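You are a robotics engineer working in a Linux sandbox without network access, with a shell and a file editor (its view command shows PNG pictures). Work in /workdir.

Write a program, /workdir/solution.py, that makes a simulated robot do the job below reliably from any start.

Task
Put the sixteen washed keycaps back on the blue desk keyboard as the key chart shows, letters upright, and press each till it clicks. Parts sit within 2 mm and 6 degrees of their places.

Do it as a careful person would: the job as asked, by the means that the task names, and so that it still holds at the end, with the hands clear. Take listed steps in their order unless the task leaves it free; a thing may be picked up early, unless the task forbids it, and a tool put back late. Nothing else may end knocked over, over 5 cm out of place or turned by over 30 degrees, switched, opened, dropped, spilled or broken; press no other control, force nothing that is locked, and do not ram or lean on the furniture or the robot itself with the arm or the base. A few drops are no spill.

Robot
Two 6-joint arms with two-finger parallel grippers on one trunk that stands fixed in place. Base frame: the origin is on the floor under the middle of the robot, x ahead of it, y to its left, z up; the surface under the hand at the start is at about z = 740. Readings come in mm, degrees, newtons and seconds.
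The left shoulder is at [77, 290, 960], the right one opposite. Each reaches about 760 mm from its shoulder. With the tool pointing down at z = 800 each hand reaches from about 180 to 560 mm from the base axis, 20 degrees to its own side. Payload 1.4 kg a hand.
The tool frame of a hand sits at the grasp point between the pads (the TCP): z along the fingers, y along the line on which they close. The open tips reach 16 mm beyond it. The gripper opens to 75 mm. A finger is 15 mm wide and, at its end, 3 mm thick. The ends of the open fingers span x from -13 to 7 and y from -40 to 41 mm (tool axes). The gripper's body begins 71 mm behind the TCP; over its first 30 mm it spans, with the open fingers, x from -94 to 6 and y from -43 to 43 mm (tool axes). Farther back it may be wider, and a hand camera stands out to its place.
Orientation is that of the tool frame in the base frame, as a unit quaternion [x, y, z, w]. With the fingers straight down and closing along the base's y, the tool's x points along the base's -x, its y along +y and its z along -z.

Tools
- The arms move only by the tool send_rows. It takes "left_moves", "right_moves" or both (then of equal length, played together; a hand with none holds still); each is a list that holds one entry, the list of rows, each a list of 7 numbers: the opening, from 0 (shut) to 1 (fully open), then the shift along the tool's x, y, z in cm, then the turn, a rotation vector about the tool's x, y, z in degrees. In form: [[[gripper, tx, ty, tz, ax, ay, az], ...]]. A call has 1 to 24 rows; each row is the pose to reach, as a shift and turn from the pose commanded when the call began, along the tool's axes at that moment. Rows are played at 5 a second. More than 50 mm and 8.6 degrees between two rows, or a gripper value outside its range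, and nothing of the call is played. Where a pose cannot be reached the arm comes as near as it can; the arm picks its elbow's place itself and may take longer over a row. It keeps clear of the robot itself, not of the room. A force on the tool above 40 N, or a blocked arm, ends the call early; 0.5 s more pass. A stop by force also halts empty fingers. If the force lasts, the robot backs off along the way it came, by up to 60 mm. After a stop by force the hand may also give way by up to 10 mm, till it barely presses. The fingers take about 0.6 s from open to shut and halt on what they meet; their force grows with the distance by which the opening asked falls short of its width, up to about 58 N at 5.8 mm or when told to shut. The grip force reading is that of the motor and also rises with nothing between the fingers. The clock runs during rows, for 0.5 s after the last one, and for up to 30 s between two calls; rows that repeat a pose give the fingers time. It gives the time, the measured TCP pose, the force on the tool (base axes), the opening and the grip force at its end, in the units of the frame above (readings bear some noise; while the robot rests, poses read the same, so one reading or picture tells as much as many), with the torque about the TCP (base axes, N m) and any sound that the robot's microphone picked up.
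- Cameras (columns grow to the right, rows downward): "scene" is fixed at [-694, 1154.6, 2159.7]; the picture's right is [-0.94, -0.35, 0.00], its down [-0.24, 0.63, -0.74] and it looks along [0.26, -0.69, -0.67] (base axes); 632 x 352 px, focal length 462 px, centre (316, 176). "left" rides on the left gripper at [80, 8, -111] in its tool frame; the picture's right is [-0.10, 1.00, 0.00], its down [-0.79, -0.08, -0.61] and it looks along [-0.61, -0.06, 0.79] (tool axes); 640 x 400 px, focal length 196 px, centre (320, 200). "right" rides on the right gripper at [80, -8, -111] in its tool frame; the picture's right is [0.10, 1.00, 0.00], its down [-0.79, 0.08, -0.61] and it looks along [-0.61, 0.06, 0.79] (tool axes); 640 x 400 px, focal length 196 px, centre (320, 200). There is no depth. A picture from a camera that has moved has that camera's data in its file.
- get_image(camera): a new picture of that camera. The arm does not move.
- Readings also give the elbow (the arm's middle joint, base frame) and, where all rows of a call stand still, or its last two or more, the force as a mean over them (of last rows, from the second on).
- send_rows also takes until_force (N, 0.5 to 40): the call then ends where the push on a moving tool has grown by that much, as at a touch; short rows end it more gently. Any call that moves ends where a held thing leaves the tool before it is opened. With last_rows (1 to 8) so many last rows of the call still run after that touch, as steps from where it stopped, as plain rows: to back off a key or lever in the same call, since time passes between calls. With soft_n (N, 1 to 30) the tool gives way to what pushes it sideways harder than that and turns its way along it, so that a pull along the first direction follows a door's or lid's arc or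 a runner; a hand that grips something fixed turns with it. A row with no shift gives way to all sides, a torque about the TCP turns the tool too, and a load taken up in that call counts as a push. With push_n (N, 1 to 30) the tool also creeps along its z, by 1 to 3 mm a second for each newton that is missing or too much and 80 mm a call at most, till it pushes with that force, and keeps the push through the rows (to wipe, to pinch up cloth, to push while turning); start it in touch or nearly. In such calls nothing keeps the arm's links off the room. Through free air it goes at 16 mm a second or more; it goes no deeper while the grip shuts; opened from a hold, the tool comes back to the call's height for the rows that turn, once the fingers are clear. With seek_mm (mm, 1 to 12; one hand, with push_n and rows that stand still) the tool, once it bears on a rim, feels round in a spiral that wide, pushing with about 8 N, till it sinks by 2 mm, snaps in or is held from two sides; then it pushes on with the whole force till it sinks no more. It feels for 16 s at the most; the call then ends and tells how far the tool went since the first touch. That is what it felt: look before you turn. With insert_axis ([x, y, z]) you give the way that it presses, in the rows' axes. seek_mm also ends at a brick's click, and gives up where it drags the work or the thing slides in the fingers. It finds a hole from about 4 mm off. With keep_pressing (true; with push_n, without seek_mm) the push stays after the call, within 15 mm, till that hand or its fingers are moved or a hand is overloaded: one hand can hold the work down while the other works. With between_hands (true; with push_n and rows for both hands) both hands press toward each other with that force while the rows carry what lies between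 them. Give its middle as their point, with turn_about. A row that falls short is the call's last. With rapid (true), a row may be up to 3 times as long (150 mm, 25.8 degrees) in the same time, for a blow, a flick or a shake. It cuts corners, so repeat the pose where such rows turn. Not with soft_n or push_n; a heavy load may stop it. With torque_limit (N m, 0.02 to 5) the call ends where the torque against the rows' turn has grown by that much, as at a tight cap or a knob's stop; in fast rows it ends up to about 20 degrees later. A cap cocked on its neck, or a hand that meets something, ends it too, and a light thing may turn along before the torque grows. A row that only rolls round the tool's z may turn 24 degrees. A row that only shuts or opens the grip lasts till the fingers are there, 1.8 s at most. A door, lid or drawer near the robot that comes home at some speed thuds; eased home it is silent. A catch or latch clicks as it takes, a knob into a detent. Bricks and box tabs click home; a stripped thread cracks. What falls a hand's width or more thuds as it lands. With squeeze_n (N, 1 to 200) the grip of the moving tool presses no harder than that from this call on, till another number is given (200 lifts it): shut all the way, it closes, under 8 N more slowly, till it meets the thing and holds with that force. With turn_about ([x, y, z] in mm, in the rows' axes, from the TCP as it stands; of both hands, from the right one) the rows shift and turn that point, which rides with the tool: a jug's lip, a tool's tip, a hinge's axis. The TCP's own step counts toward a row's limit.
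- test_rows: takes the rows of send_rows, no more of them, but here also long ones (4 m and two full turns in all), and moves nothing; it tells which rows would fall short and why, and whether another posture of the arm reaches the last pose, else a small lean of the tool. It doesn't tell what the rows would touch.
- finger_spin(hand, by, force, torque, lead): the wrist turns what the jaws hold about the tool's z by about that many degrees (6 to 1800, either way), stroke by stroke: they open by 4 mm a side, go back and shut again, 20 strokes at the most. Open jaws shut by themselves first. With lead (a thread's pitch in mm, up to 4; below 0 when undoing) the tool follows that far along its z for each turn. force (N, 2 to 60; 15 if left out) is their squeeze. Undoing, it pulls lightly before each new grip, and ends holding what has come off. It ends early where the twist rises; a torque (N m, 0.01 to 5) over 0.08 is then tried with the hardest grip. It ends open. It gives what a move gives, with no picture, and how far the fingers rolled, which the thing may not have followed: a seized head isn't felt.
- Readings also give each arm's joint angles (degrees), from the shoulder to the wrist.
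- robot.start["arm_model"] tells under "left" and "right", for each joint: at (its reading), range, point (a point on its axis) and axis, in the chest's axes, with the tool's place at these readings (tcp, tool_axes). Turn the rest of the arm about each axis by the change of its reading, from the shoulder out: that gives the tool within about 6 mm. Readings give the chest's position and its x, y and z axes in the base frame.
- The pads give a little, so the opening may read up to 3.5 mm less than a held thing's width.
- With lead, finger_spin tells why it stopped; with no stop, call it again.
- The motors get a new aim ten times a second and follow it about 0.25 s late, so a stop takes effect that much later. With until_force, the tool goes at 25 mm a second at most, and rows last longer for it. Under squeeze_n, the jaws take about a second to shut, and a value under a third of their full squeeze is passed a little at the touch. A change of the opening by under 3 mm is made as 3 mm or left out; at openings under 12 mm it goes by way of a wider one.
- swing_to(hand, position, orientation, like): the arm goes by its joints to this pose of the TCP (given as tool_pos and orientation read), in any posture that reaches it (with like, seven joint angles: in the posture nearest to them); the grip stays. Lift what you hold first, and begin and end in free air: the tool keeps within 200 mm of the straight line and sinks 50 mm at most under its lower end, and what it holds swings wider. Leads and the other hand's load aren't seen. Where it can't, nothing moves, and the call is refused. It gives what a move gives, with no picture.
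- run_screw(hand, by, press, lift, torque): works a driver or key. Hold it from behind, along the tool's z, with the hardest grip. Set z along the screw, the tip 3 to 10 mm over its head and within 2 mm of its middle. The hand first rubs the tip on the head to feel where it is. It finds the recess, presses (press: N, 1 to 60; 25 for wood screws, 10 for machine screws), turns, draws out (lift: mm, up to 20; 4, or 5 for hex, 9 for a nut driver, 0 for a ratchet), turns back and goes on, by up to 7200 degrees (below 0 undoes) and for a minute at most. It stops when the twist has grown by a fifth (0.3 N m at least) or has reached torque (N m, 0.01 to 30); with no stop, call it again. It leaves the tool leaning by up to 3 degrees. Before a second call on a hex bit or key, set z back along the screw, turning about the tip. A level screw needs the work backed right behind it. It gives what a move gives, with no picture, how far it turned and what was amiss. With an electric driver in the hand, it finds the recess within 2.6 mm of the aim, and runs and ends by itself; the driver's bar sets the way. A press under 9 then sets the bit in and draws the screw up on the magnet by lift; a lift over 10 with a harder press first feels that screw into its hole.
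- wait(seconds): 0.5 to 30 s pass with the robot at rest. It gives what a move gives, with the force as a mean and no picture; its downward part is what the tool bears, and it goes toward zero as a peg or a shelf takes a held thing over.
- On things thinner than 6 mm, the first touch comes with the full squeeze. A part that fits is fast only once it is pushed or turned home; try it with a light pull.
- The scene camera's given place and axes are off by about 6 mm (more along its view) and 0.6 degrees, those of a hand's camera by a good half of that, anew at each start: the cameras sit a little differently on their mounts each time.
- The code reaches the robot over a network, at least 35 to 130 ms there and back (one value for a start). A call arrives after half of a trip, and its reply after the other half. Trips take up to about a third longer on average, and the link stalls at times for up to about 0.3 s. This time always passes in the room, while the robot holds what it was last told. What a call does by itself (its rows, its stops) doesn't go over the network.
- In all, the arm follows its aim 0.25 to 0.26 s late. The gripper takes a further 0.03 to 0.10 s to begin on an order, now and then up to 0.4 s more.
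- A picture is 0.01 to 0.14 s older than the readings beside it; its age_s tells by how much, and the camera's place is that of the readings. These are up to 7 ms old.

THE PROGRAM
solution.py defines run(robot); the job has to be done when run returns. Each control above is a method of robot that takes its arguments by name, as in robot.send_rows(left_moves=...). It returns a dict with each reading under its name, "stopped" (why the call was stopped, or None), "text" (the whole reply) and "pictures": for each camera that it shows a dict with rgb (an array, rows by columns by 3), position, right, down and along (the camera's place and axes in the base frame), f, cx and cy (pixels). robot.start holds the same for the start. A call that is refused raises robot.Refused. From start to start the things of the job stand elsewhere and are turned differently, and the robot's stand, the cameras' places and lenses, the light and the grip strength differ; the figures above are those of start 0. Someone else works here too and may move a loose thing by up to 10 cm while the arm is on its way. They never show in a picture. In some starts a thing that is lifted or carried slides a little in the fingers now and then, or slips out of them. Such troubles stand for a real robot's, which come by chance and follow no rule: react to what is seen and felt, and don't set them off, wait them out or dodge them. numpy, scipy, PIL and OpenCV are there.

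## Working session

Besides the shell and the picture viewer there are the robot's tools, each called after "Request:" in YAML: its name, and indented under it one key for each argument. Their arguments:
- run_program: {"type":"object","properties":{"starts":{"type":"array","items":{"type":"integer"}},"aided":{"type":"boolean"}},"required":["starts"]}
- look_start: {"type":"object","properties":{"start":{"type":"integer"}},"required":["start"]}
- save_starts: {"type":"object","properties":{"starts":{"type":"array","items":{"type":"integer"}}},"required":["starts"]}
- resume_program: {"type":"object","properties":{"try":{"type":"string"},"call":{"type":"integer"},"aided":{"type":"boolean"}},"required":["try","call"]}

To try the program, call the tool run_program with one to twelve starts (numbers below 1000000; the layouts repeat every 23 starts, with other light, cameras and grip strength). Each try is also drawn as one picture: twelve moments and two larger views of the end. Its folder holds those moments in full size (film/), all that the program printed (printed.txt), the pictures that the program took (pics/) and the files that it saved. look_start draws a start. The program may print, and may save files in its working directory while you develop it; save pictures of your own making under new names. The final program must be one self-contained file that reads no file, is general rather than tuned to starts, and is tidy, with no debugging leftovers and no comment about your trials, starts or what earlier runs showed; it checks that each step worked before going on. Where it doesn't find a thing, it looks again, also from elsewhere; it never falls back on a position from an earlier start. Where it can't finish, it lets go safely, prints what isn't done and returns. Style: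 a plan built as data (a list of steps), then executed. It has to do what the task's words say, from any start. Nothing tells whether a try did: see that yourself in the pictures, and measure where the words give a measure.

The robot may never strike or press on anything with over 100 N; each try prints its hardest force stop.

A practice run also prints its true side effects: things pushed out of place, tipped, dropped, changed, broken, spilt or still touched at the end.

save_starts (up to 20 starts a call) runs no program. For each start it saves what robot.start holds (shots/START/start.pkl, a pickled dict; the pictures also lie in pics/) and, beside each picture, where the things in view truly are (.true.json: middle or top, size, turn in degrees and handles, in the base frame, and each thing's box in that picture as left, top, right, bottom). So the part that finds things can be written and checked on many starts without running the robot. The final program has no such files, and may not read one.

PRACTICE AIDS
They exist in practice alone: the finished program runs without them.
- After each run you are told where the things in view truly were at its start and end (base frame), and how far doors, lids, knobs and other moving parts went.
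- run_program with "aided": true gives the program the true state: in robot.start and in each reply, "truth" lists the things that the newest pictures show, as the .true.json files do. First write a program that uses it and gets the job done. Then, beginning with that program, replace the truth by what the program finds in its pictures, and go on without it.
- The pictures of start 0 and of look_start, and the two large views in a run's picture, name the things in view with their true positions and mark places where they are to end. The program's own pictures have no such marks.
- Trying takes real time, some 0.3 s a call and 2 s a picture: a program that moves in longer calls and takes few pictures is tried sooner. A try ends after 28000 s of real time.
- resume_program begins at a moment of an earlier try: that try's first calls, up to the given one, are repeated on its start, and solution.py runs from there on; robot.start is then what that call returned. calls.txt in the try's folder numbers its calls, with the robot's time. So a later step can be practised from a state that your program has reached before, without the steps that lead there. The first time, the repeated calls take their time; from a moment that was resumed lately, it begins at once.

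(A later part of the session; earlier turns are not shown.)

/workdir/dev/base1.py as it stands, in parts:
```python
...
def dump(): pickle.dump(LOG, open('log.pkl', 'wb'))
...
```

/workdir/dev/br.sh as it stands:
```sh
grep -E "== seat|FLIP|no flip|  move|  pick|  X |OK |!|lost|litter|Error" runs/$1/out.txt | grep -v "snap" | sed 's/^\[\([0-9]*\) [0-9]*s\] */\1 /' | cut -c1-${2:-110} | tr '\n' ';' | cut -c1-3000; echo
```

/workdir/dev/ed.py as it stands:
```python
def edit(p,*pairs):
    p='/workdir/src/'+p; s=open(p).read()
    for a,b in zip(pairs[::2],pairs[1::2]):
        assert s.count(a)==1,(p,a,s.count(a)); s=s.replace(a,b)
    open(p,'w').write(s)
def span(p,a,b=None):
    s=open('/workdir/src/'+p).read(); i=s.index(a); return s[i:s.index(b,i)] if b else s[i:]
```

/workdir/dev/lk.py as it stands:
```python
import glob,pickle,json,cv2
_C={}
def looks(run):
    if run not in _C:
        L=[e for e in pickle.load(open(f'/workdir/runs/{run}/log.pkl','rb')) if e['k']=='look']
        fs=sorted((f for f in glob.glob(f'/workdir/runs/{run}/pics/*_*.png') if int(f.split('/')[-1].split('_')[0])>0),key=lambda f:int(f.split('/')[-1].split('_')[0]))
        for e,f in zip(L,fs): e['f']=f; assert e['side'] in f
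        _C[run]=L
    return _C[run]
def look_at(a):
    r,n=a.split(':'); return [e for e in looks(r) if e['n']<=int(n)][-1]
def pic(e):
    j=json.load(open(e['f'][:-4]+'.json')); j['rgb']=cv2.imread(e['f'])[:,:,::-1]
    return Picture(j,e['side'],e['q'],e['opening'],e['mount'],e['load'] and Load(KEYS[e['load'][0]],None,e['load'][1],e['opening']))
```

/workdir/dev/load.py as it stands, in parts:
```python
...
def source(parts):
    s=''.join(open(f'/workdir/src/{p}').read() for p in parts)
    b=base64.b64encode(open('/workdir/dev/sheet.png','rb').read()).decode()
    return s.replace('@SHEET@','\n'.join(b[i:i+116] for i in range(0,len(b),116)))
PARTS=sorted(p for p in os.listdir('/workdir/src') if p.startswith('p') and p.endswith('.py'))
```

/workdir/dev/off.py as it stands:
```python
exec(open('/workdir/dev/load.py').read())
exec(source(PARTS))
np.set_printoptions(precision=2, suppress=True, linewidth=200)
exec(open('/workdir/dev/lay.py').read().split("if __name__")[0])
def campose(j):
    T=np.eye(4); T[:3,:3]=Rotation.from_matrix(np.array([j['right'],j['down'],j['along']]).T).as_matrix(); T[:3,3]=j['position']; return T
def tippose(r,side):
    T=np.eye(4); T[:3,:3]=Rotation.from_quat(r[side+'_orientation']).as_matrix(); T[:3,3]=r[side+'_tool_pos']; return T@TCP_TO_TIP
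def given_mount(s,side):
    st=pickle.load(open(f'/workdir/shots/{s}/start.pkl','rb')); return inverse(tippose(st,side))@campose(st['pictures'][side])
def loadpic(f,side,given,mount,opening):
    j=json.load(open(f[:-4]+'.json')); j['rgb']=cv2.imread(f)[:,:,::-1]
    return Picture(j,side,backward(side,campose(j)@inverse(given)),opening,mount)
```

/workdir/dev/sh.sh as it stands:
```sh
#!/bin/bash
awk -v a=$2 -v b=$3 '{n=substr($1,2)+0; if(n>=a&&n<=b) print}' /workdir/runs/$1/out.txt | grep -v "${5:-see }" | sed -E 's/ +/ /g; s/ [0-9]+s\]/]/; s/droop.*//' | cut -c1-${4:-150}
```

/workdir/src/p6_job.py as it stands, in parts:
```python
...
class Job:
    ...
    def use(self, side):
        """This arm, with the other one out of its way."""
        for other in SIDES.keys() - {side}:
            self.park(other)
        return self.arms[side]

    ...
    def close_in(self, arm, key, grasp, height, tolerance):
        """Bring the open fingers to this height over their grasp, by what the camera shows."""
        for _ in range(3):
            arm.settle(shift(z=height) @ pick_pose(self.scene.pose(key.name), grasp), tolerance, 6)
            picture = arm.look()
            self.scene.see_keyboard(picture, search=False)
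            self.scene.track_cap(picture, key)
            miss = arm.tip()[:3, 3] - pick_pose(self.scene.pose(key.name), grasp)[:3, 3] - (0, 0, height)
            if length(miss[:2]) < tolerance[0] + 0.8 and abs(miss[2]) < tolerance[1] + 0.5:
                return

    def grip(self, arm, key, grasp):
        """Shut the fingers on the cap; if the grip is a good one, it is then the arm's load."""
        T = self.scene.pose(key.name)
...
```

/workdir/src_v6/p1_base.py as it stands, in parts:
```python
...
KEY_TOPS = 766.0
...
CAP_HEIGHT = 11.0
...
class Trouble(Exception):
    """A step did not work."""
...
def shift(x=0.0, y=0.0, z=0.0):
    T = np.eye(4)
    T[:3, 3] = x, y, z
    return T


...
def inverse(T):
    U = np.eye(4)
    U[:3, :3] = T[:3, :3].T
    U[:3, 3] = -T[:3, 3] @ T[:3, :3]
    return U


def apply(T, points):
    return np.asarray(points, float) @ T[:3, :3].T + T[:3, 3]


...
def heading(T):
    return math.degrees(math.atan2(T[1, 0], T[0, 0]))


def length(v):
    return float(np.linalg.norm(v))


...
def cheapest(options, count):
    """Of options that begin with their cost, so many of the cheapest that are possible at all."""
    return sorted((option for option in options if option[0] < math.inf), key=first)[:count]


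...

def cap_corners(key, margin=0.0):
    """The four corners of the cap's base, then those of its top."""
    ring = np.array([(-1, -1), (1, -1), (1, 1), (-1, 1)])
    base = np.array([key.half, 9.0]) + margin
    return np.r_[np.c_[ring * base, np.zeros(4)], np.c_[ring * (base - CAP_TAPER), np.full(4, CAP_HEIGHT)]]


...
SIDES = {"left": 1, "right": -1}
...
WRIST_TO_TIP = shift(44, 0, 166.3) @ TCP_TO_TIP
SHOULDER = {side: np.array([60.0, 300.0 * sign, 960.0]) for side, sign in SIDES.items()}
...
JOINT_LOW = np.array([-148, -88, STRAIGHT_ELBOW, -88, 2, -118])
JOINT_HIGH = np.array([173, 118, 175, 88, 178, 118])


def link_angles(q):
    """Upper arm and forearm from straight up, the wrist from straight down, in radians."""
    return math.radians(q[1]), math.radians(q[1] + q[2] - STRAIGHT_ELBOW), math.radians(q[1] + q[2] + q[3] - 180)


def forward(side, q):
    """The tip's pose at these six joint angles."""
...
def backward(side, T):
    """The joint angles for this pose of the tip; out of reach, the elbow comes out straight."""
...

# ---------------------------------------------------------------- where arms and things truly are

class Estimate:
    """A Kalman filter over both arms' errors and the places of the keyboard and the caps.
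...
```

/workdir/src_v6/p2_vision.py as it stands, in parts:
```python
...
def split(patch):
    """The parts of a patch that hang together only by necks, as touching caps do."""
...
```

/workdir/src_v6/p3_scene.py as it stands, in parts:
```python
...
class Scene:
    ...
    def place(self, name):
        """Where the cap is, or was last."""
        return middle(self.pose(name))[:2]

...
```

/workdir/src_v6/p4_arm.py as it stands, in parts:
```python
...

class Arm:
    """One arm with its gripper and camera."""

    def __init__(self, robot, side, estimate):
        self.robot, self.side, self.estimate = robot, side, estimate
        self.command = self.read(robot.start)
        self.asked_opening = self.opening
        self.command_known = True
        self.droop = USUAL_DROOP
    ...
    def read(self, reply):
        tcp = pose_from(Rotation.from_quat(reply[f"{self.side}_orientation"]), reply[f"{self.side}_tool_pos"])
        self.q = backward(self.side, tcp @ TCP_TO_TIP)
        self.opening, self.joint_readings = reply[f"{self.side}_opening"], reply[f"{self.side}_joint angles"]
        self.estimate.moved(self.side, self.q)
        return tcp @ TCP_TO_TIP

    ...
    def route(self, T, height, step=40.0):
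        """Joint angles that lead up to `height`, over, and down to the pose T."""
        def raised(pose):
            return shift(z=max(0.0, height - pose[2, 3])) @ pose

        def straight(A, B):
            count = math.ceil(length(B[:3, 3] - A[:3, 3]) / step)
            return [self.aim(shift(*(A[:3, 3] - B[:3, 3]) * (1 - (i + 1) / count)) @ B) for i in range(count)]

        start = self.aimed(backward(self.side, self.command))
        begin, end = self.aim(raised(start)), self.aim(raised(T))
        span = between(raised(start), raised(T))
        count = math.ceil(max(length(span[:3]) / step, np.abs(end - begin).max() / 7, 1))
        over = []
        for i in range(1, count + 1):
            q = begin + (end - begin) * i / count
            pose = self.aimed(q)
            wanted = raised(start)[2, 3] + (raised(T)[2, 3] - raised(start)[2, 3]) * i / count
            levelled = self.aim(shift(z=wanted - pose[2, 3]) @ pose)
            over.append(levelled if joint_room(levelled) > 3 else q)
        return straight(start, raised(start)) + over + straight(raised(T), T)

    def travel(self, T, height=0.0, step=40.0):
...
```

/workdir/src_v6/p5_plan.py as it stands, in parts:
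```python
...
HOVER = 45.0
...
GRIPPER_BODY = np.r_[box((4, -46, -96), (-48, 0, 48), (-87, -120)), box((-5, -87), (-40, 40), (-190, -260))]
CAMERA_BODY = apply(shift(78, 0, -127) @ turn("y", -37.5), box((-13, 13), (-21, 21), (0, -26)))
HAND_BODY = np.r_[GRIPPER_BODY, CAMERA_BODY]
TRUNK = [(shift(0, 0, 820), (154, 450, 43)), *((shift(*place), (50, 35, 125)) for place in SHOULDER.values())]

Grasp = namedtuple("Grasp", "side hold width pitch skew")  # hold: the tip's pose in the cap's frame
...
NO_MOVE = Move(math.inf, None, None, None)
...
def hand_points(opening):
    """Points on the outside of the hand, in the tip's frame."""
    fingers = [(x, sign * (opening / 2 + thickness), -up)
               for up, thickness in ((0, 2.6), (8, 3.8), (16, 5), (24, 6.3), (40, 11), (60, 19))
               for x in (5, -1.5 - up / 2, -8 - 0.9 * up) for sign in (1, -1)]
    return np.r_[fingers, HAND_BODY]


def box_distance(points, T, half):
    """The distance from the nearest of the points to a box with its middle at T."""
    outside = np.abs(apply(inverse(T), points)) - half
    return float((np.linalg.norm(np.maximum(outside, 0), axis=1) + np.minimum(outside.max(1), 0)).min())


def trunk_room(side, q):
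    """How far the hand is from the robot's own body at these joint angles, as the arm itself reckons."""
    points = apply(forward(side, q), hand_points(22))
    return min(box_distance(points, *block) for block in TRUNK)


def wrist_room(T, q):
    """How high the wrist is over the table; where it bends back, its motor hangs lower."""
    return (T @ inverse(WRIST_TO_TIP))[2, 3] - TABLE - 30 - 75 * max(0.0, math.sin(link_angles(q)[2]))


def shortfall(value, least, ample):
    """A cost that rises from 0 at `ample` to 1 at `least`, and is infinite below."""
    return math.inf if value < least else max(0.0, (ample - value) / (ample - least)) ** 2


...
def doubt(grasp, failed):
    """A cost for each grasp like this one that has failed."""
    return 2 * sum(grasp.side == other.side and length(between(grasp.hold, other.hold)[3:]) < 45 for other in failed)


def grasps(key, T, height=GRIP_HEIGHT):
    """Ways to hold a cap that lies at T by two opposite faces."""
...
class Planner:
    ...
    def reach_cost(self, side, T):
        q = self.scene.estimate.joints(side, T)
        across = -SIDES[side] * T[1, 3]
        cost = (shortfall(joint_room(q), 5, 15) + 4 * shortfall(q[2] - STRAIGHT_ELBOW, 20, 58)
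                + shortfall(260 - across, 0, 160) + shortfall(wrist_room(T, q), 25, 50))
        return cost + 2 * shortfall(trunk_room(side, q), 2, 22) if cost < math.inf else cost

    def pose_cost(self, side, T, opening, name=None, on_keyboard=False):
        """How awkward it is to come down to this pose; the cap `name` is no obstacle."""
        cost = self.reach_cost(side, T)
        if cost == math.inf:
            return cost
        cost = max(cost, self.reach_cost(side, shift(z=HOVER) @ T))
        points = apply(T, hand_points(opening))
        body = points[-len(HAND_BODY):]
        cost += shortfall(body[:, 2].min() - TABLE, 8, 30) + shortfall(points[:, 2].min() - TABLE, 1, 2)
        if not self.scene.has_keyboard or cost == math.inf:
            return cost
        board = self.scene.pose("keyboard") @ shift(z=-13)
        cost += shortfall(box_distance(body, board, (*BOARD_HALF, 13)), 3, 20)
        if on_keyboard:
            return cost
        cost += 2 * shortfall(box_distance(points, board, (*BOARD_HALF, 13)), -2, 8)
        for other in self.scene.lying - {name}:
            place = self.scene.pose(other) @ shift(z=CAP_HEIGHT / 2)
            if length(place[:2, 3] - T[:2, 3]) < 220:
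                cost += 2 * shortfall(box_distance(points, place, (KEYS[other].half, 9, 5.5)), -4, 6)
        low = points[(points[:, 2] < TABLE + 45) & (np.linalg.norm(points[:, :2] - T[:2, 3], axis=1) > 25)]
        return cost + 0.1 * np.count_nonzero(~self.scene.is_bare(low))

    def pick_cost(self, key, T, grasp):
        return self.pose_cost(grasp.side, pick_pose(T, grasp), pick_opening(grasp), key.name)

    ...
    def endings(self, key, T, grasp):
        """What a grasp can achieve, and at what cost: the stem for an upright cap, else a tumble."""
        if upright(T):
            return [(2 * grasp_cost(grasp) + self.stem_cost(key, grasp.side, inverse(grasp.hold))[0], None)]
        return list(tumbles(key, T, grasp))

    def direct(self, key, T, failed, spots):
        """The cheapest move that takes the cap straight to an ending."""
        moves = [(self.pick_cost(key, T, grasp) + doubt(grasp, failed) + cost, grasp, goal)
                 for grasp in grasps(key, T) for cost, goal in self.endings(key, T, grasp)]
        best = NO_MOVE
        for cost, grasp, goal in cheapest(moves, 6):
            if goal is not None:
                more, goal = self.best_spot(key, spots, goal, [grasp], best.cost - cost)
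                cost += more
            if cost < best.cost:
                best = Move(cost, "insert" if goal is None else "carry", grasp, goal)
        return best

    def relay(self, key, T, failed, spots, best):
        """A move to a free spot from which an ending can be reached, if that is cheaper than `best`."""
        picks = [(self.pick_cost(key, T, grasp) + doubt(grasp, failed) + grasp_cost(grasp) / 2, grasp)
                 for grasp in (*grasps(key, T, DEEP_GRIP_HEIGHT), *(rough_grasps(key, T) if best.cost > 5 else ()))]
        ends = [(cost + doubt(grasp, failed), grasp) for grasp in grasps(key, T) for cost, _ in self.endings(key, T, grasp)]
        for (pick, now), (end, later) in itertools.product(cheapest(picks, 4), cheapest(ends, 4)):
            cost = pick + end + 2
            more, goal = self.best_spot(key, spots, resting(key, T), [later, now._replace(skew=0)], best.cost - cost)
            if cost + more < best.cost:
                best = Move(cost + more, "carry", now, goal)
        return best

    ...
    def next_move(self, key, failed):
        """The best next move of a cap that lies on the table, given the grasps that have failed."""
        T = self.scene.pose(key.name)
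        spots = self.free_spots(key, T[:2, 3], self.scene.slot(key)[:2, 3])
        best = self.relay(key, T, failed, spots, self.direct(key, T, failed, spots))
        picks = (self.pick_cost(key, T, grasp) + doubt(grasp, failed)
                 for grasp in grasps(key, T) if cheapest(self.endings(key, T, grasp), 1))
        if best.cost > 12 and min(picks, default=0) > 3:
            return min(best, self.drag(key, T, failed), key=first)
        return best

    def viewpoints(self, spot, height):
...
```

```bash
cd /workdir; cat > /tmp/c4.py <<'E'
exec(open('/workdir/dev/load.py').read()); exec(source(PARTS))
import re,collections
C=[];F=[]; why=collections.Counter()
for run,kind in (('042_start4','h'),('050_start4','v')):
    for side,Ts,t in pickle.load(open(f'runs/{run}/trunk.pkl','rb')):
        if t.startswith('every'): F+= [(side,T,kind) for T in Ts[::-3]]; continue
        m=re.search(r'fall short: row (\d+).*?\(row (\d+): (.*?); short by ([\d.]+) mm and ([\d.]+)',t)
        if not m: why[t[:60]]+=1; continue
        why[m[3]]+=1
        k=int(m[2])-6
        if 'body' not in m[3] or k<1 or float(m[5])>0.5: continue
        d=Ts[k-1][:3,3]-Ts[k][:3,3]; d/=length(d)
        C.append((side,shift(*d*float(m[4]))@Ts[k],kind)); F+=[(side,T,kind) for T in Ts[:max(k-1,0)][::-3]]
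print(why,len(C),len(F)); pickle.dump((C,F),open('/tmp/CF.pkl','wb'))
for kind in 'hv':
    r=np.array([trunk_room(s,backward(s,T)) for s,T,k in C if k==kind]); print(kind,len(r),np.percentile(r,[0,5,25,50,75,95,100]).round())
    r=np.array([trunk_room(s,backward(s,T)) for s,T,k in F if k==kind]); print(kind,len(r),np.percentile(r,[0,1,5,25]).round())
import matplotlib; matplotlib.use('Agg')
E
python3 /tmp/c4.py 2>&1 | tail -8; cat dev/load.py
```

```text
h 2203 [-11.  -3.   6.  23.]
v 620 [-17.  -7.  -3.   3.   8.  13.  21.]
v 2849 [-15.  -5.   4.  12.]
Traceback (most recent call last):
  File "/tmp/c4.py", line 18, in <module>
    import matplotlib; matplotlib.use('Agg')
    ^^^^^^^^^^^^^^^^^
ModuleNotFoundError: No module named 'matplotlib'
import base64,os,sys,pickle,glob,json
def source(parts):
    s=''.join(open(f'/workdir/src/{p}').read() for p in parts)
    b=base64.b64encode(open('/workdir/dev/sheet.png','rb').read()).decode()
    return s.replace('@SHEET@','\n'.join(b[i:i+116] for i in range(0,len(b),116)))
PARTS=sorted(p for p in os.listdir('/workdir/src') if p.startswith('p') and p.endswith('.py'))
```

```bash
cd /workdir; cat > /tmp/c5.py <<'E'
exec(open('/workdir/dev/load.py').read()); exec(source(PARTS))
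from scipy.optimize import least_squares
C,F=pickle.load(open('/tmp/CF.pkl','rb'))
print(len(C),len(F))
def prep(L):
    Ts=np.array([T for _,T,_ in L]); sg=np.array([SIDES[s] for s,_,_ in L]); return Ts,sg
Tc,sc=prep(C); Tf,sf=prep(F[::2])
def bd(P,c,hf):
    o=np.abs(P-c)-hf; return np.linalg.norm(np.maximum(o,0),axis=-1)+np.minimum(o.max(-1),0)
def room(p,Ts,sg,which=False):
    fx,lo,hi,sx,sy,sz=p[:6]; S=p[6:].reshape(-1,4)
    S=np.r_[S,S*(1,-1,1,1)]
    P=np.einsum('nij,pj->npi',Ts[:,:3,:3],S[:,:3])+Ts[:,None,:3,3]
    a=bd(P,(0,0,(lo+hi)/2),(fx,450,(hi-lo)/2))-S[:,3]
    Q=P.copy(); Q[...,1]=np.abs(Q[...,1]); b=bd(Q,(60,300,900),(sx,sy,sz))-S[:,3]
    d=np.minimum(a,b)
    if which: return d.argmin(1)%(len(S)//2), (b.min(1)<a.min(1))
    return d.min(1)
def res(p): return np.r_[room(p,Tc,sc),np.minimum(room(p,Tf,sf),0),(p-p0)*0.03]
S0=[(78,10,-127,15),(95,10,-150,15),(-20,30,-105,25),(-70,30,-105,25),(-45,20,-170,35),(-45,10,-230,40),(-20,20,-60,12)]
p0=np.r_[150,780,865,50,35,120,np.ravel(S0)]
r=least_squares(res,p0,loss='soft_l1',f_scale=2,max_nfev=80); p=r.x
print(p[:6].round()); print(p[6:].reshape(-1,4).round())
print(np.percentile(room(p,Tc,sc),[0,1,5,25,50,75,95,99,100]).round(1), np.percentile(room(p,Tf,sf),[0,0.1,1]).round(1))
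w,sh=room(p,Tc,sc,True); print(np.bincount(w),sh.sum())
E
python3 /tmp/c5.py
```

```text
1192 5052
[159. 791. 856.  51.  48. 118.]
[[  92.  -11. -108.  -11.]
 [  86.    1. -137.   16.]
 [ -21.    9.  -63.   38.]
 [ -77.   20.  -85.   28.]
 [ -49.    0. -174.   34.]
 [ -27.   -0. -213.   31.]
 [  -4.    8.  -12.   17.]]
[-19.2  -9.   -4.6  -1.3   0.    1.7   5.8  10.9  15.6] [-12.2  -8.4  -1.4]
[ 81 200 333 205   9   1 363] 44
```

```bash
cd /workdir; cat >> /tmp/c5.py <<'E'
rng=np.random.default_rng(0); best=(r.cost,p)
for it in range(14):
    p1=best[1].copy(); S=p1[6:].reshape(-1,4)
    rc=room(p1,Tc,sc); w,_=room(p1,Tc,sc,True); cnt=np.bincount(w,minlength=len(S))
    j=cnt.argmin() if it%2 else rng.integers(len(S))
    k=rng.choice(np.argsort(-rc)[:40]); 
    # put the sphere where the hand is nearest to the plate in a poorly explained contact
    pts=np.r_[hand_points(22),rng.uniform((-90,-40,-200),(0,40,-60),(200,3))]
    d=bd(apply(Tc[k],pts),(0,0,(p1[1]+p1[2])/2),(p1[0],450,(p1[2]-p1[1])/2)); q=pts[np.abs(d-15).argmin()]
    S[j]=*q,15
    p0=p1.copy(); r=least_squares(res,p1,loss='soft_l1',f_scale=2,max_nfev=30)
    if r.cost<best[0]: best=(r.cost,r.x)
p=best[1]; print(best[0],p[:6].round()); print(p[6:].reshape(-1,4).round())
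print(np.percentile(room(p,Tc,sc),[0,1,5,25,50,75,95,99,100]).round(1), np.percentile(room(p,Tf,sf),[0,0.1,1]).round(1))
w,sh=room(p,Tc,sc,True); print(np.bincount(w),sh.sum())
low=Tc[:,2,3]<815; print(np.percentile(room(p,Tc,sc)[low],[0,1,5,25,50,75,95,99,100]).round(1),np.bincount(w[low]))
E
time python3 /tmp/c5.py | tail -12
```

```text
[ 81 200 333 205   9   1 363] 44
2426.002775484721 [163. 790. 859.  53.  54. 792.]
[[  93.  -26. -112.  -10.]
 [  88.   -0. -139.   12.]
 [ -45.   16.  -64.   21.]
 [ -77.   19.  -87.   27.]
 [  -2.   -8.   -9.   11.]
 [ -14.   -6.  -37.   23.]
 [  -6.  -26.  -68.   15.]]
[-14.8  -7.6  -3.4  -1.1  -0.1   1.2   4.2  12.3  23.5] [-8.6 -5.7 -0.7]
[178 104  61 200 283 157 209] 46
[-14.8 -10.1  -3.7  -1.   -0.    1.5   5.3  13.2  23.5] [121  81  41 144  16  21 202]
real	2m45.573s
user	3m17.379s
sys	0m0.140s
```

```bash
cd /workdir; python3 - <<'E'
s=open('/tmp/c5.py').read().split('S0=')[0]
s=s.replace("Tc,sc=prep(C); Tf,sf=prep(F[::2])","Tc,sc=prep([c for c in C if c[1][2,3]<825]); Tf,sf=prep([c for c in F[::2] if c[1][2,3]<825])")
s+='''
for S0 in ([(88,2,-139,14),(80,16,-112,3),(-45,16,-64,23),(-77,19,-87,29),(-2,8,-9,13),(-14,6,-37,25),(-6,26,-68,17),(-45,2,-180,35)],
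           [(88,2,-139,14),(80,16,-112,3),(-77,19,-87,29),(-2,8,-9,13),(-20,10,-60,35),(-45,2,-180,35)]):
    p0=np.r_[160,790,858,52,50,120,np.ravel(S0)]
    lo=np.full(len(p0),-np.inf); lo[9::4]=0
    r=least_squares(res,p0,loss='soft_l1',f_scale=2,max_nfev=60,bounds=(lo,np.inf)); p=r.x
    print(r.cost,p[:6].round()); print(p[6:].reshape(-1,4).round().tolist())
    print(np.percentile(room(p,Tc,sc),[0,1,5,25,50,75,95,99,100]).round(1), np.percentile(room(p,Tf,sf),[0,0.1,1]).round(1))
    w,sh=room(p,Tc,sc,True); print(np.bincount(w),sh.sum())
    rr=room(p,Tc,sc)
    for k in np.argsort(-rr)[:12]: 
        T=Tc[k]; print(round(rr[k]),sc[k],T[:3,3].round(),'cam',apply(T,(88,0,-139)).round(),'body',apply(T,(-77,0,-87)).round(),'wrist',(T@inverse(WRIST_TO_TIP))[:3,3].round())
'''
open('/tmp/c6.py','w').write(s)
E
python3 /tmp/c6.py
```

```text
1192 5052
1534.2759828827861 [160. 794. 859.  58.  32. 120.]
[[84.0, -2.0, -138.0, 16.0], [68.0, 6.0, -152.0, 3.0], [-46.0, 16.0, -66.0, 24.0], [-79.0, 20.0, -87.0, 27.0], [-8.0, -8.0, -8.0, 19.0], [3.0, 23.0, -43.0, 7.0], [-4.0, 29.0, -71.0, 14.0], [-43.0, -0.0, -199.0, 35.0]]
[-18.2  -9.6  -3.4  -1.   -0.    1.4   4.7  10.3  15.5] [-12.9  -8.8  -2.4]
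[222   2  47 142  29  65 181   7] 18
15 1 [216. 405. 799.] cam [ 90. 373. 900.] body [257. 415. 907.] wrist [197. 400. 986.]
12 1 [266. 315. 744.] cam [188. 195. 825.] body [281. 337. 857.] wrist [241. 277. 926.]
12 1 [315. -71. 779.] cam [302. -71. 943.] body [201. -75. 802.] wrist [169. -77. 897.]
11 -1 [ 288. -227.  765.] cam [ 185. -119.  834.] body [ 300. -240.  880.] wrist [ 247. -184.  943.]
11 -1 [ 242. -266.  775.] cam [ 187. -136.  859.] body [ 254. -293.  887.] wrist [ 226. -228.  958.]
11 -1 [ 227. -315.  821.] cam [ 141. -297.  960.] body [ 302. -332.  908.] wrist [ 272. -325. 1004.]
11 1 [275. 344. 759.] cam [185. 250. 860.] body [304. 375. 867.] wrist [262. 330. 946.]
10 -1 [ 270. -296.  727.] cam [ 184. -224.  848.] body [ 316. -334.  826.] wrist [ 280. -304.  914.]
10 -1 [312.  -4. 798.] cam [310.  -4. 962.] body [201.   7. 829.] wrist [175.   9. 926.]
8 -1 [ 214. -177.  766.] cam [ 105. -213.  884.] body [ 269. -159.  867.] wrist [ 221. -175.  954.]
8 1 [ 297. -162.  723.] cam [ 181. -215.  827.] body [ 339. -143.  830.] wrist [ 284. -168.  911.]
8 -1 [ 231. -139.  726.] cam [183. -65. 865.] body [ 273. -203.  813.] wrist [ 256. -177.  908.]
1975.476374342339 [158. 795. 858.  55.  32. 120.]
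[[85.0, -2.0, -138.0, 18.0], [60.0, 15.0, -142.0, 3.0], [-76.0, 16.0, -87.0, 33.0], [-15.0, -5.0, -20.0, 30.0], [-6.0, 26.0, -68.0, 20.0], [-44.0, -0.0, -194.0, 36.0]]
[-17.2 -10.3  -4.2  -1.3   0.    1.4   6.3  10.   15.3] [-13.   -9.3  -2.4]
[221   2 164  81 220   7] 17
15 1 [216. 405. 799.] cam [ 90. 373. 900.] body [257. 415. 907.] wrist [197. 400. 986.]
12 1 [266. 315. 744.] cam [188. 195. 825.] body [281. 337. 857.] wrist [241. 277. 926.]
12 -1 [ 227. -315.  821.] cam [ 141. -297.  960.] body [ 302. -332.  908.] wrist [ 272. -325. 1004.]
11 -1 [ 288. -227.  765.] cam [ 185. -119.  834.] body [ 300. -240.  880.] wrist [ 247. -184.  943.]
11 -1 [ 242. -266.  775.] cam [ 187. -136.  859.] body [ 254. -293.  887.] wrist [ 226. -228.  958.]
11 1 [275. 344. 759.] cam [185. 250. 860.] body [304. 375. 867.] wrist [262. 330. 946.]
10 -1 [ 270. -296.  727.] cam [ 184. -224.  848.] body [ 316. -334.  826.] wrist [ 280. -304.  914.]
10 1 [315. -71. 779.] cam [302. -71. 943.] body [201. -75. 802.] wrist [169. -77. 897.]
9 1 [207. 247. 804.] cam [258. 341. 929.] body [177. 191. 901.] wrist [198. 230. 991.]
9 -1 [ 225. -275.  806.] cam [ 138. -288.  945.] body [ 301. -263.  893.] wrist [ 270. -267.  989.]
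8 -1 [ 214. -177.  766.] cam [ 105. -213.  884.] body [ 269. -159.  867.] wrist [ 221. -175.  954.]
8 -1 [312.  -4. 798.] cam [310.  -4. 962.] body [201.   7. 829.] wrist [175.   9. 926.]
```

```bash
cd /workdir; bash dev/br.sh 045_start27 90 | tr ';' '\n' | grep -n "seat Tab" | head; python3 dev/sum.py 045_start27 | cut -c1-1500; grep -n "seat Tab" runs/045_start27/out.txt; tail -5 runs/045_start27/out.txt | cut -c1-300
```

```text
9:137 == seat Tab 3.5
61:432 == seat Tab inf
===== 045_start27 [1043 2369s] done real 1414 missing []
 v14(the arm could not go there@67) v8
Tab@432: r12>put l-27>ins(REACH@462)>put l-27>ins(NOREST@511)>put l-20>ins(REACH@542)>put>drag>drag>drag>drag>drag>drag>drag>drag>drag>drag>drag>drag>drag>drag>drag>drag v15(GIVEUP@850)
inspect@983: v2
Tab@990: l12>put l-27>ins OK | plain 15
71:[137 248s] == seat Tab 3.5
351:[432 943s] == seat Tab inf
886:[990 2259s] == seat Tab inf
[1039 2365s]     anchor True
[1040 2366s]    ! ["left hand out of reach, approached as far as the arm can: row 2 (row 2: the arm would meet the robot's body; short by 10.0 mm and 0.0 degrees)"]
[1042 2368s]     anchor True
[1043 2369s]    ! ["left hand out of reach, approached as far as the arm can: row 1 (row 1: the arm would meet the robot's body; short by 32.0 mm and 0.0 degrees)"]
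[1043 2369s] done real 1414 missing []
```

```bash
cd /workdir; bash dev/sh.sh 045_start27 450 462 170 | head -20; echo ...; bash dev/sh.sh 045_start27 1018 1043 200 | head -40; python3 - <<'E'
exec(open('/workdir/dev/load.py').read()); exec(source(PARTS))
L=pickle.load(open('runs/045_start27/log.pkl','rb'))
for e in L:
    if e['k']=='look' and e['n'] in (458,459,460,461,1022,1023,1024,1025,1026,1027,1028,1029,1030): print(e['n'],e['side'],e['tip'][:3,3].round(),e['q'].round(),heading(e['board']),e['board'][:3,3].round(),apply(forward(e['side'],e['q']),[(84,0,-138),(-79,0,-87),(0,0,0)]).round().tolist())
E
```

```text
[450] pick Tab left p-27 s0 w18 [ 330. -120. 740.] 55 tilt 0
[454] settle True [-0.3 -0.27 -0.36] 
[456] settle True [ 1.02 -0.53 0.03] 
[459] shut 14.2
[459] feel h 7.59 est 7.31
[459] grip 14.2 [ 0.4 0.01 -0.59 0.06 0.08 -0. ]
[460] insert
[461] ! ["left hand out of reach, approached as far as the arm can: row 9 (row 9: the arm would meet the robot's body; short by 8.0 mm and 1.0 degrees)"]
[462] load [0.1 0. ] 14.2
[462] X line_up Trouble the hand can no longer reach the stem
[462] set down [360. -60. 740.] 55
...
[1019] shut 14.0
[1019] feel h 8.03 est 8.00
[1019] grip 14.0 [-0.42 -0.03 -1.03 -0.12 0.02 0. ]
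[1020] insert
[1021] ! ["left hand out of reach, approached as far as the arm can: row 12 (row 12: the arm would meet the robot's body; short by 6.0 mm and 0.0 degrees)"]
[1022] load [-0.04 -0. ] 14.0
[1024] ! ["left hand out of reach, approached as far as the arm can: row 2 (row 2: the arm would meet the robot's body; short by 9.0 mm and 2.0 degrees)"]
[1025] ! ["left hand out of reach, approached as far as the arm can: row 2 (row 2: the arm would meet the robot's body; short by 11.0 mm and 3.0 degrees)"]
[1025] settle False [3.89 0.43 0.14] 
[1026] load [0.11 0. ] 14.0
[1027] ! ["left hand out of reach, approached as far as the arm can: row 2 (row 2: the arm would meet the robot's body; short by 11.0 mm and 3.0 degrees)"]
[1028] ! ["left hand out of reach, approached as far as the arm can: row 2 (row 2: the arm would meet the robot's body; short by 11.0 mm and 3.0 degrees)"]
[1029] ! ["left hand out of reach, approached as far as the arm can: row 3 (row 3: the arm would meet the robot's body; short by 6.0 mm and 2.0 degrees)"]
[1029] settle False [ 2.72 0.1 -3.6 ] 
[1030] load [0. 0.] 14.0
[1034] settle False [ 1.98 0.71 -0.08] 
[1035] ! ['heard: snap']
[1035] push 6 off [ 0.91 1.59 -1. ] F [0.4, -1.7, 6.9] open 13.9 True
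[1036] OK Tab
[1037] release 13.9 -> 16.9 
[1039] anchor True
[1040] ! ["left hand out of reach, approached as far as the arm can: row 2 (row 2: the arm would meet the robot's body; short by 10.0 mm and 0.0 degrees)"]
[1042] anchor True
[1043] ! ["left hand out of reach, approached as far as the arm can: row 1 (row 1: the arm would meet the robot's body; short by 32.0 mm and 0.0 degrees)"]
[1043] done real 1414 missing []
1022 left [157. -58. 791.] [ 53.  34. 111.  35.  62.  91.] 37.252984345618245 [271.   1. 766.] [[169.0, -69.0, 957.0], [261.0, 8.0, 836.0], [174.0, -60.0, 796.0]]
1026 left [155. -66. 782.] [ 54.  36. 111.  32.  61.  92.] 37.24579859458541 [271.   1. 766.] [[167.0, -74.0, 949.0], [259.0, -0.0, 826.0], [172.0, -69.0, 787.0]]
1030 left [154. -66. 778.] [ 54.  37. 111.  32.  62.  93.] 37.16773649802824 [271.   1. 766.] [[165.0, -76.0, 945.0], [258.0, -1.0, 823.0], [170.0, -69.0, 783.0]]
```

```bash
cd /workdir; cat > /tmp/e1.py <<'E'
exec(open('/workdir/dev/ed.py').read())
edit('p5_plan.py',
'''HAND_BODY = np.r_[GRIPPER_BODY, CAMERA_BODY]
TRUNK = [(shift(0, 0, 820), (154, 450, 43)), *((shift(*place), (50, 35, 125)) for place in SHOULDER.values())]
''','''HAND_BODY = np.r_[GRIPPER_BODY, CAMERA_BODY]
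''',
span('p5_plan.py','def box_distance','def wrist_room'),'',
'''        return cost + 2 * shortfall(trunk_room(side, q), 2, 22) if cost < math.inf else cost
''','''        return cost + np.interp(trunk_room(side, q), (-7, 4, 22), (12, 2, 0), math.inf) if cost < math.inf else cost
''',
'''self.reach_cost(side, shift(z=HOVER) @ T))''','''self.reach_cost(side, shift(z=CAP_HEIGHT + 4 if on_keyboard else HOVER) @ T))''',
'''        picks = (self.pick_cost(key, T, grasp) + doubt(grasp, failed)
                 for grasp in grasps(key, T) if cheapest(self.endings(key, T, grasp), 1))
        if best.cost > 12 and min(picks, default=0) > 3:
            return min(best, self.drag(key, T, failed), key=first)
        return best
''','''        ending = min(self.rate_endings(key, T, failed), key=first, default=NO_MOVE)[0]
        if best.cost > ending + 10:
            drag = self.drag(key, T, failed)
            return min(best, drag._replace(cost=drag.cost + ending), key=first)
        return best
''',
'''        ends = [(cost + doubt(grasp, failed), grasp) for grasp in grasps(key, T) for cost, _ in self.endings(key, T, grasp)]
''','''        ends = self.rate_endings(key, T, failed)
''',
'''    def direct(self''','''    def rate_endings(self, key, T, failed):
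        """The cost of each grasp's endings, wherever on the table the cap may lie."""
        return [(cost + doubt(grasp, failed), grasp) for grasp in grasps(key, T) for cost, _ in self.endings(key, T, grasp)]

    def direct(self''')
edit('p1_base.py',
'''def cap_corners(''','''def box_distance(points, T, half, radii=0.0):
    """The distance from the nearest of the points, or of balls round them, to a box with its middle at T."""
    outside = np.abs(apply(inverse(T), points)) - half
    return float((np.linalg.norm(np.maximum(outside, 0), axis=1) + np.minimum(outside.max(1), 0) - radii).min())


def cap_corners(''',
'''JOINT_HIGH = np.array([173, 118, 175, 88, 178, 118])
''','''JOINT_HIGH = np.array([173, 118, 175, 88, 178, 118])

# The boxes of the trunk, and the balls (x, y, z, radius) in the tip's frame that the arm keeps out of them.
TRUNK = [(shift(0, 0, 826), (160, 450, 33)), *((shift(*place[:2], 900), (58, 45, 120)) for place in SHOULDER.values())]
HAND_BALLS = np.array([(x, sign * y, z, radius) for sign in (1, -1) for x, y, z, radius in (
    (-8, 8, -8, 19), (-4, 29, -71, 14), (-46, 16, -66, 24), (-79, 20, -87, 27), (84, 2, -138, 17), (-43, 0, -199, 35))])
''',
'''

# ---------------------------------------------------------------- where arms and things truly are''','''

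def trunk_room(side, q):
    """How far the hand is from the robot's own body at these joint angles, as the arm itself reckons."""
    centres = apply(forward(side, q), HAND_BALLS[:, :3])
    return min(box_distance(centres, *block, HAND_BALLS[:, 3]) for block in TRUNK)


# ---------------------------------------------------------------- where arms and things truly are''')
edit('p4_arm.py',
'''class Arm:''','''def skirt_trunk(side, q):
    """These joint angles, or, in free air near the trunk, others that take the hand out far enough to pass it."""
    for _ in range(12):
        T = forward(side, q)
        if T[2, 3] > KEY_TOPS + 20 and trunk_room(side, q) < 6:
            q = backward(side, shift(x=8) @ T)
    return q


class Arm:''',
'''        return straight(start, raised(start)) + over + straight(raised(T), T)
''','''        *way, goal = straight(start, raised(start)) + over + straight(raised(T), T)
        return [*(skirt_trunk(self.side, q) for q in way), goal]
''')
edit('p6_job.py',
'''            if length(miss[:2]) < tolerance[0] + 0.8 and abs(miss[2]) < tolerance[1] + 0.5:
                return
''','''            if length(miss[:2]) < tolerance[0] + 0.8 and abs(miss[2]) < tolerance[1] + 0.5:
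                return
        if length(miss) > 6:
            raise Trouble("the hand does not get down to it")
''')
E
python3 /tmp/e1.py; cat dev/t6.py; python3 - <<'E'
exec(open('/workdir/dev/load.py').read()); exec(source(PARTS))
C,F=pickle.load(open('/tmp/CF.pkl','rb'))
r=np.array([trunk_room(s,backward(s,T)) for s,T,k in C if T[2,3]<825]); print(np.percentile(r,[0,1,5,25,50,75,95,99,100]).round())
E
python3 dev/sum.py 045_start32 | cut -c1-900
```

```text
exec(open('/workdir/dev/off.py').read())
import time
for s in range(23):
    L=layout(s); sc=Scene(); k=L['blue desk keyboard']; sc.estimate.put('keyboard',level(*k['centre'][:2],766,k['yaw'])); sc.has_keyboard=True; sc.bare[:]=True
    for n in WASHED:
        if n in L: sc.estimate.put(n,level(*L[n]['centre'][:2],740,L[n]['yaw'])); sc.lying.add(n)
    pl=Planner(sc); o=[]; t=time.time()
    for n in WASHED:
        if n not in L: continue
        d=''
        for i in range(4):
            try: m=pl.next_move(KEYS[n],[])
            except Trouble: d+='FAIL'; break
            d+=('DRAG%s'%(m.goal-sc.pose(n))[:2,3].round() if m.action=='drag' else '')+'%s%d%s '%(m.grasp.side[0],m.grasp.pitch,'s%d'%m.grasp.skew if m.grasp.skew else '')
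            if m.goal is None: break
            sc.estimate.put(n,m.goal)
        sc.lying.discard(n)
        if d not in('l12 ','r12 ','l-12 ','r-12 '): o.append(f'{n}:{d.strip()}')
    print(s,'%.0fs'%(time.time()-t),' | '.join(o))
[-20. -12.  -4.  -1.   0.   2.   6.  11.  13.]
===== 045_start32 [1153 2735s] done real 1617 missing []
M@355: r12>ins(SLIP@366) v1
Enter@451: l12>put r12>ins>sight OK
W@501: r20(ROOM@504) r12>put l12>ins OK
R@546: l33>put l12>ins(SLIP@582)>reach>ins v1 OK
M@612: r47t102(gone) v1 r47t102(gone) v1 l47t102(gone) v1 r-33t102(gone) v1 r47t102(gone) v1 l47t102(gone) v1 r-33t102(gone) v1 r47t102(gone) v1 l47t102(gone) v1 r-33t102(gone) v1 r47t102(gone) v1 l47t102(gone) v1 r-33t102(gone)>drag>drag v2(FORCE@743)>drag v1 r47t180>put>drag>drag>drag v3(GIVEUP@836)
inspect@880: v4
M@895: v1 r12t102>put v1 r47t102>put v1 r12>ins(SLIP@951)>litter>reach>put v24 r47t180>put v1 r-12t102>put v1 r47t102>put v1 r12>ins OK | plain 12
```

```bash
cd /workdir; bash dev/sh.sh 045_start32 612 634 200 "settle" | head -24; echo; bash dev/sh.sh 045_start32 700 836 170 "settle\|see " | head -50; cat dev/m.py dev/sc.py
```

```text
[612] == seat M inf
[612] move 4.3 carry right p47 s0 w18 ([360.0, -242.0, 749.0], 22)
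[613] pick M right p47 s0 w18 [343. -94. 749.] -115 tilt 102
[616] X hover_over Trouble it is not where it was
[619] see keyboard 28 True tip change [-1.11 -0.09 0.49] 0.11 deg
[619] see M 4 True tip change [ -60.19 -115.26 0.78] 89.81 deg
[619] view right [361. -75. 840.] 37 True lying 2 unread 16 ([354.0, -90.0, 748.0], -25.0, 104, [738.0, 758.0])
[619] move 4.1 carry right p47 s0 w18 ([299.0, -28.0, 749.0], 22)
[619] pick M right p47 s0 w18 [343. -95. 749.] -26 tilt 102
[622] X hover_over Trouble it is not where it was
[625] see keyboard 28 True tip change [-0.76 0.31 0.3 ] 0.10 deg
[625] see M 4 True tip change [ 0.05 0.11 -0.17] 0.25 deg
[625] view right [361. -76. 840.] 37 True lying 2 unread 16 ([354.0, -90.0, 748.0], -25.0, 104, [738.0, 758.0])
[625] move 4.2 carry left p47 s0 w18 ([299.0, 28.0, 749.0], 22)
[626] pick M left p47 s0 w18 [343. -95. 749.] -26 tilt 102
[630] X hover_over Trouble it is not where it was

[700] view right [361. -76. 840.] 37 True lying 2 unread 17 ([354.0, -90.0, 748.0], -25.0, 104, [738.0, 758.0])
[700] move 10.2 carry left p47 s0 w18 ([299.0, 28.0, 749.0], 22)
[701] pick M left p47 s0 w18 [343. -95. 749.] -25 tilt 102
[705] X hover_over Trouble it is not where it was
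[710] view right [361. -76. 840.] 37 True lying 2 unread 17 ([354.0, -90.0, 748.0], -25.0, 104, [738.0, 758.0])
[710] move 11.3 carry right p-33 s0 w18 ([329.0, -208.0, 748.0], 26)
[710] pick M right p-33 s0 w18 [343. -95. 749.] -25 tilt 102
[714] X hover_over Trouble it is not where it was
[718] view right [361. -76. 840.] 37 True lying 2 unread 17 ([354.0, -90.0, 748.0], -25.0, 104, [738.0, 758.0])
[718] move 5.4 drag left p20 s0 w0 ([334.0, -144.0, 749.0], 102)
[719] drag left p20 s0 w0 [343. -95.] [ 334. -144.]
[727] lost M [121. -78. -17.]
[738] view right [ 359. -130. 840.] 30 True lying 2 unread 17 ([365.0, -113.0, 748.0], -14.0, 104, [738.0, 758.0])
[738] move 7.0 drag right p20 s0 w0 ([342.0, -186.0, 749.0], 102)
[738] drag right p20 s0 w0 [ 354. -117.] [ 342. -186.]
[743] ! ['stopped in row 3 (right hand): the force on the tool passed its limit at 40 N (the readings are from after the stop); the commanded pose is now the measured one
[743] X drag Trouble stopped in row 3 (right hand): the force on the tool passed its limit at 40 N (the readings are from after the stop); the commanded pose is now the m
[744] move 7.6 drag left p20 s0 w0 ([342.0, -186.0, 749.0], 102)
[745] anchor True
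[747] drag left p20 s0 w0 [ 354. -117.] [ 342. -186.]
[757] lost M [163. -71. -17.]
[768] view right [ 368. -175. 840.] 22 True lying 2 unread 17 ([356.0, -183.0, 745.0], 21.0, 180, [740.0, 751.0])
[768] move 1.7 carry right p47 s0 w18 ([359.0, -245.0, 750.0], 106)
[768] pick M right p47 s0 w18 [ 341. -186. 751.] 22 tilt 180
[778] shut 17.0
[778] grip 17.0 [0. 0. 0. 0. 0. 0.]
[779] set down [ 359. -245. 750.] -98
[784] lost M [223. -55. -16.]
[791] view right [ 387. -240. 840.] 10 True lying 2 unread 21 ([375.0, -235.0, 748.0], -99.0, 104, [738.0, 758.0])
[791] move 4.2 drag right p0 s0 w0 ([390.0, -243.0, 749.0], 102)
[791] drag right p0 s0 w0 [ 360. -243.] [ 390. -243.]
[798] lost M [221. -24. -17.]
[807] view right [ 417. -238. 840.] 10 True lying 2 unread 21 ([405.0, -236.0, 748.0], -124.0, 104, [738.0, 758.0])
[807] move 4.2 drag right p0 s0 w0 ([416.0, -243.0, 749.0], 102)
[807] drag right p0 s0 w0 [ 386. -243.] [ 416. -243.]
[814] lost M [221. 3. -17.]
[823] view right [ 444. -239. 840.] 9 True lying 2 unread 21 ([436.0, -228.0, 748.0], -108.0, 104, [738.0, 758.0])
[823] move 4.2 drag right p0 s0 w0 ([449.0, -235.0, 749.0], 102)
[823] drag right p0 s0 w0 [ 419. -235.] [ 449. -235.]
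[830] lost M [214. 36. -17.]
[836] X seat Trouble it would not go home
[836] == seat 7 inf
[836] move 4.1 carry right p12 s0 w18 ([300.0, -30.0, 740.0], 0)
[836] pick 7 right p12 s0 w18 [321. -87. 740.] 76 tilt 0
import sys,numpy as np
exec(open('/workdir/dev/lk.py').read())
# montage: m.py scale cols crop(x0,y0,x1,y1|-) run:call ...
S=float(sys.argv[1]); cols=int(sys.argv[2]); crop=None if sys.argv[3]=='-' else list(map(int,sys.argv[3].split(','))); ims=[]
for a in sys.argv[4:]:
    e=look_at(a); im=cv2.imread(e['f'])
    if crop: im=im[crop[1]:crop[3],crop[0]:crop[2]]
    im=cv2.resize(im,None,fx=S,fy=S,interpolation=cv2.INTER_CUBIC if S>1 else cv2.INTER_AREA)
    cv2.putText(im,a.split(':')[0].replace('_start','s')+' %d'%e['n'],(3,14),0,0.5,(0,255,255),1); ims.append(im)
while len(ims)%cols: ims.append(ims[0]*0)
cv2.imwrite('/workdir/v/a.png',np.vstack([np.hstack(ims[i:i+cols]) for i in range(0,len(ims),cols)]))
exec(open('/workdir/dev/off.py').read()); exec(open('/workdir/dev/lk.py').read())
def scene_of(e):
    sc=Scene(); sc.estimate.put('keyboard',e['board']); sc.has_keyboard=True; sc.seated=set(e['seated']); cam=e['tip']@e['mount']
    sc.camera=lambda p:cam
    def see(picture,name,rough,*a): sc.estimate.put(name,rough); return True
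    sc.estimate.see=see
    return sc
```

```bash
cd /workdir; python3 dev/m.py 0.8 3 - 045_start32:616 045_start32:619 045_start32:622 045_start32:630 045_start32:714 045_start32:791; cat dev/lk.py
```

```text
import glob,pickle,json,cv2
_C={}
def looks(run):
    if run not in _C:
        L=[e for e in pickle.load(open(f'/workdir/runs/{run}/log.pkl','rb')) if e['k']=='look']
        fs=sorted((f for f in glob.glob(f'/workdir/runs/{run}/pics/*_*.png') if int(f.split('/')[-1].split('_')[0])>0),key=lambda f:int(f.split('/')[-1].split('_')[0]))
        for e,f in zip(L,fs): e['f']=f; assert e['side'] in f
        _C[run]=L
    return _C[run]
def look_at(a):
    r,n=a.split(':'); return [e for e in looks(r) if e['n']<=int(n)][-1]
def pic(e):
    j=json.load(open(e['f'][:-4]+'.json')); j['rgb']=cv2.imread(e['f'])[:,:,::-1]
    return Picture(j,e['side'],e['q'],e['opening'],e['mount'],e['load'] and Load(KEYS[e['load'][0]],None,e['load'][1],e['opening']))
```

View /workdir/v/a.png

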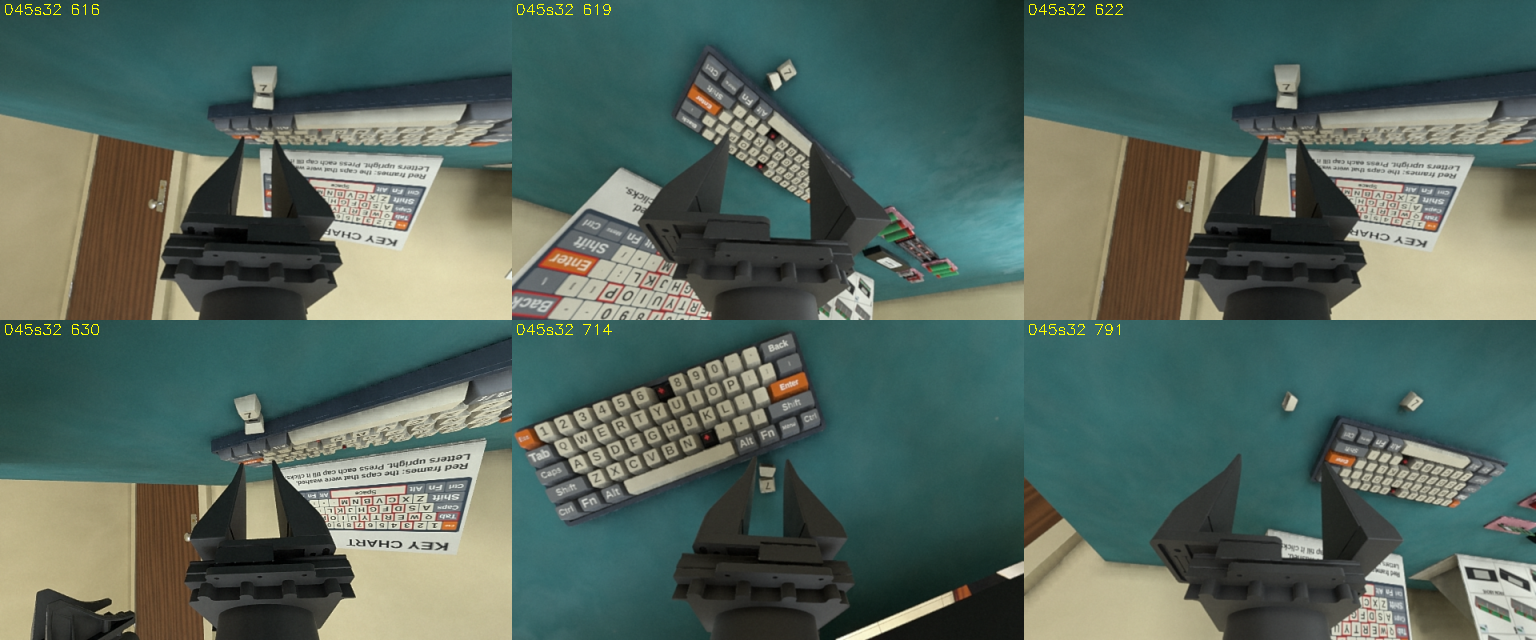

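```bash
cd /workdir; grep -E "view|mount| X " runs/045_start31/out.txt | head -24 | cut -c1-110; python3 - <<'E'
exec(open('/workdir/dev/lk.py').read())
L=looks('045_start31'); print([(e['n'],e['side'][0]) for e in L[:50]])
E
cat /tmp/d1.py
```

```text
[10 11s] mount left [  82.79    7.   -110.97]
[20 20s] mount right [  81.88   -8.74 -105.51]
[23 25s]  view right [392. -60. 900.] -50 True lying 3 unread 8 
[27 36s]  view left [415.  57. 860.] -121 False lying 4 unread 9 
[30 39s]  view left [391.  13. 830.] -127 False lying 4 unread 11 
[34 50s]  view left [454. 155. 830.] 22 False lying 4 unread 18 
[37 52s]  view left [379. 134. 900.] 14 False lying 3 unread 17 
[41 63s]  view right [371.  -4. 860.] 130 True lying 5 unread 17 
[45 76s]  view right [445. -72. 830.] -56 True lying 5 unread 16 
[49 87s]  view right [354.  22. 830.] 90 True lying 6 unread 15 
[52 93s]  view right [367. -66. 900.] -5 True lying 6 unread 16 
[55 99s]  view right [ 483. -104.  820.] -62 True lying 8 unread 14 
[58 107s]  view right [474. -86. 820.] 114 True lying 9 unread 13 
[62 118s]  view left [492. 191. 820.] 72 False lying 9 unread 14 
[65 126s]  view left [344. 149. 820.] -28 False lying 9 unread 17 
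[68 133s]  view left [514. 236. 820.] 78 False lying 9 unread 17 
[71 136s]  view left [528. 193. 820.] 74 False lying 9 unread 19 
[74 142s]  view left [469. 261. 820.] -6 False lying 9 unread 21 
[77 146s]  view left [354.  89. 820.] -36 False lying 9 unread 21 
[80 153s]  view left [515. 248. 820.] 80 False lying 9 unread 21 
[84 164s]  view right [ 482. -173.  820.] 103 False lying 10 unread 20 
[88 173s]  view left [320. 217. 820.] -18 False lying 10 unread 23 
[91 181s]  view left [514. 361. 820.] 94 False lying 10 unread 22 
[95 193s]  view left [477. 252. 820.] -93 False lying 10 unread 21 
[(4, 'l'), (6, 'l'), (8, 'l'), (10, 'l'), (14, 'r'), (16, 'r'), (18, 'r'), (20, 'r'), (23, 'r'), (27, 'l'), (30, 'l'), (34, 'l'), (37, 'l'), (41, 'r'), (45, 'r'), (49, 'r'), (52, 'r'), (55, 'r'), (58, 'r'), (62, 'l'), (65, 'l'), (68, 'l'), (71, 'l'), (74, 'l'), (77, 'l'), (80, 'l'), (84, 'r'), (88, 'l'), (91, 'l'), (95, 'l'), (99, 'l'), (102, 'l'), (105, 'l'), (109, 'l'), (112, 'l'), (115, 'l'), (118, 'l'), (122, 'r'), (126, 'l'), (129, 'l'), (132, 'l'), (135, 'l'), (139, 'r'), (143, 'l'), (146, 'l'), (149, 'l'), (152, 'l'), (155, 'l'), (158, 'l'), (162, 'r')]
exec(open('/workdir/dev/sc.py').read())
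def lev(rgb):
    rgb=rgb.astype(np.float32); red,cyan=rgb[...,0],rgb[...,1:].mean(2); t=(red<0.7*cyan)&(cyan>25)
    return np.median(cyan[t]) if t.any() else 0
o=[]
for d in sorted(glob.glob('/workdir/shots/*/start.pkl'),key=lambda f:int(f.split('/')[-2])):
    s=pickle.load(open(d,'rb')); o.append('%s:%d/%d'%(d.split('/')[-2],*(lev(np.asarray(s['pictures'][k]['rgb'])) for k in ('left','right'))))
print(' '.join(o))
```

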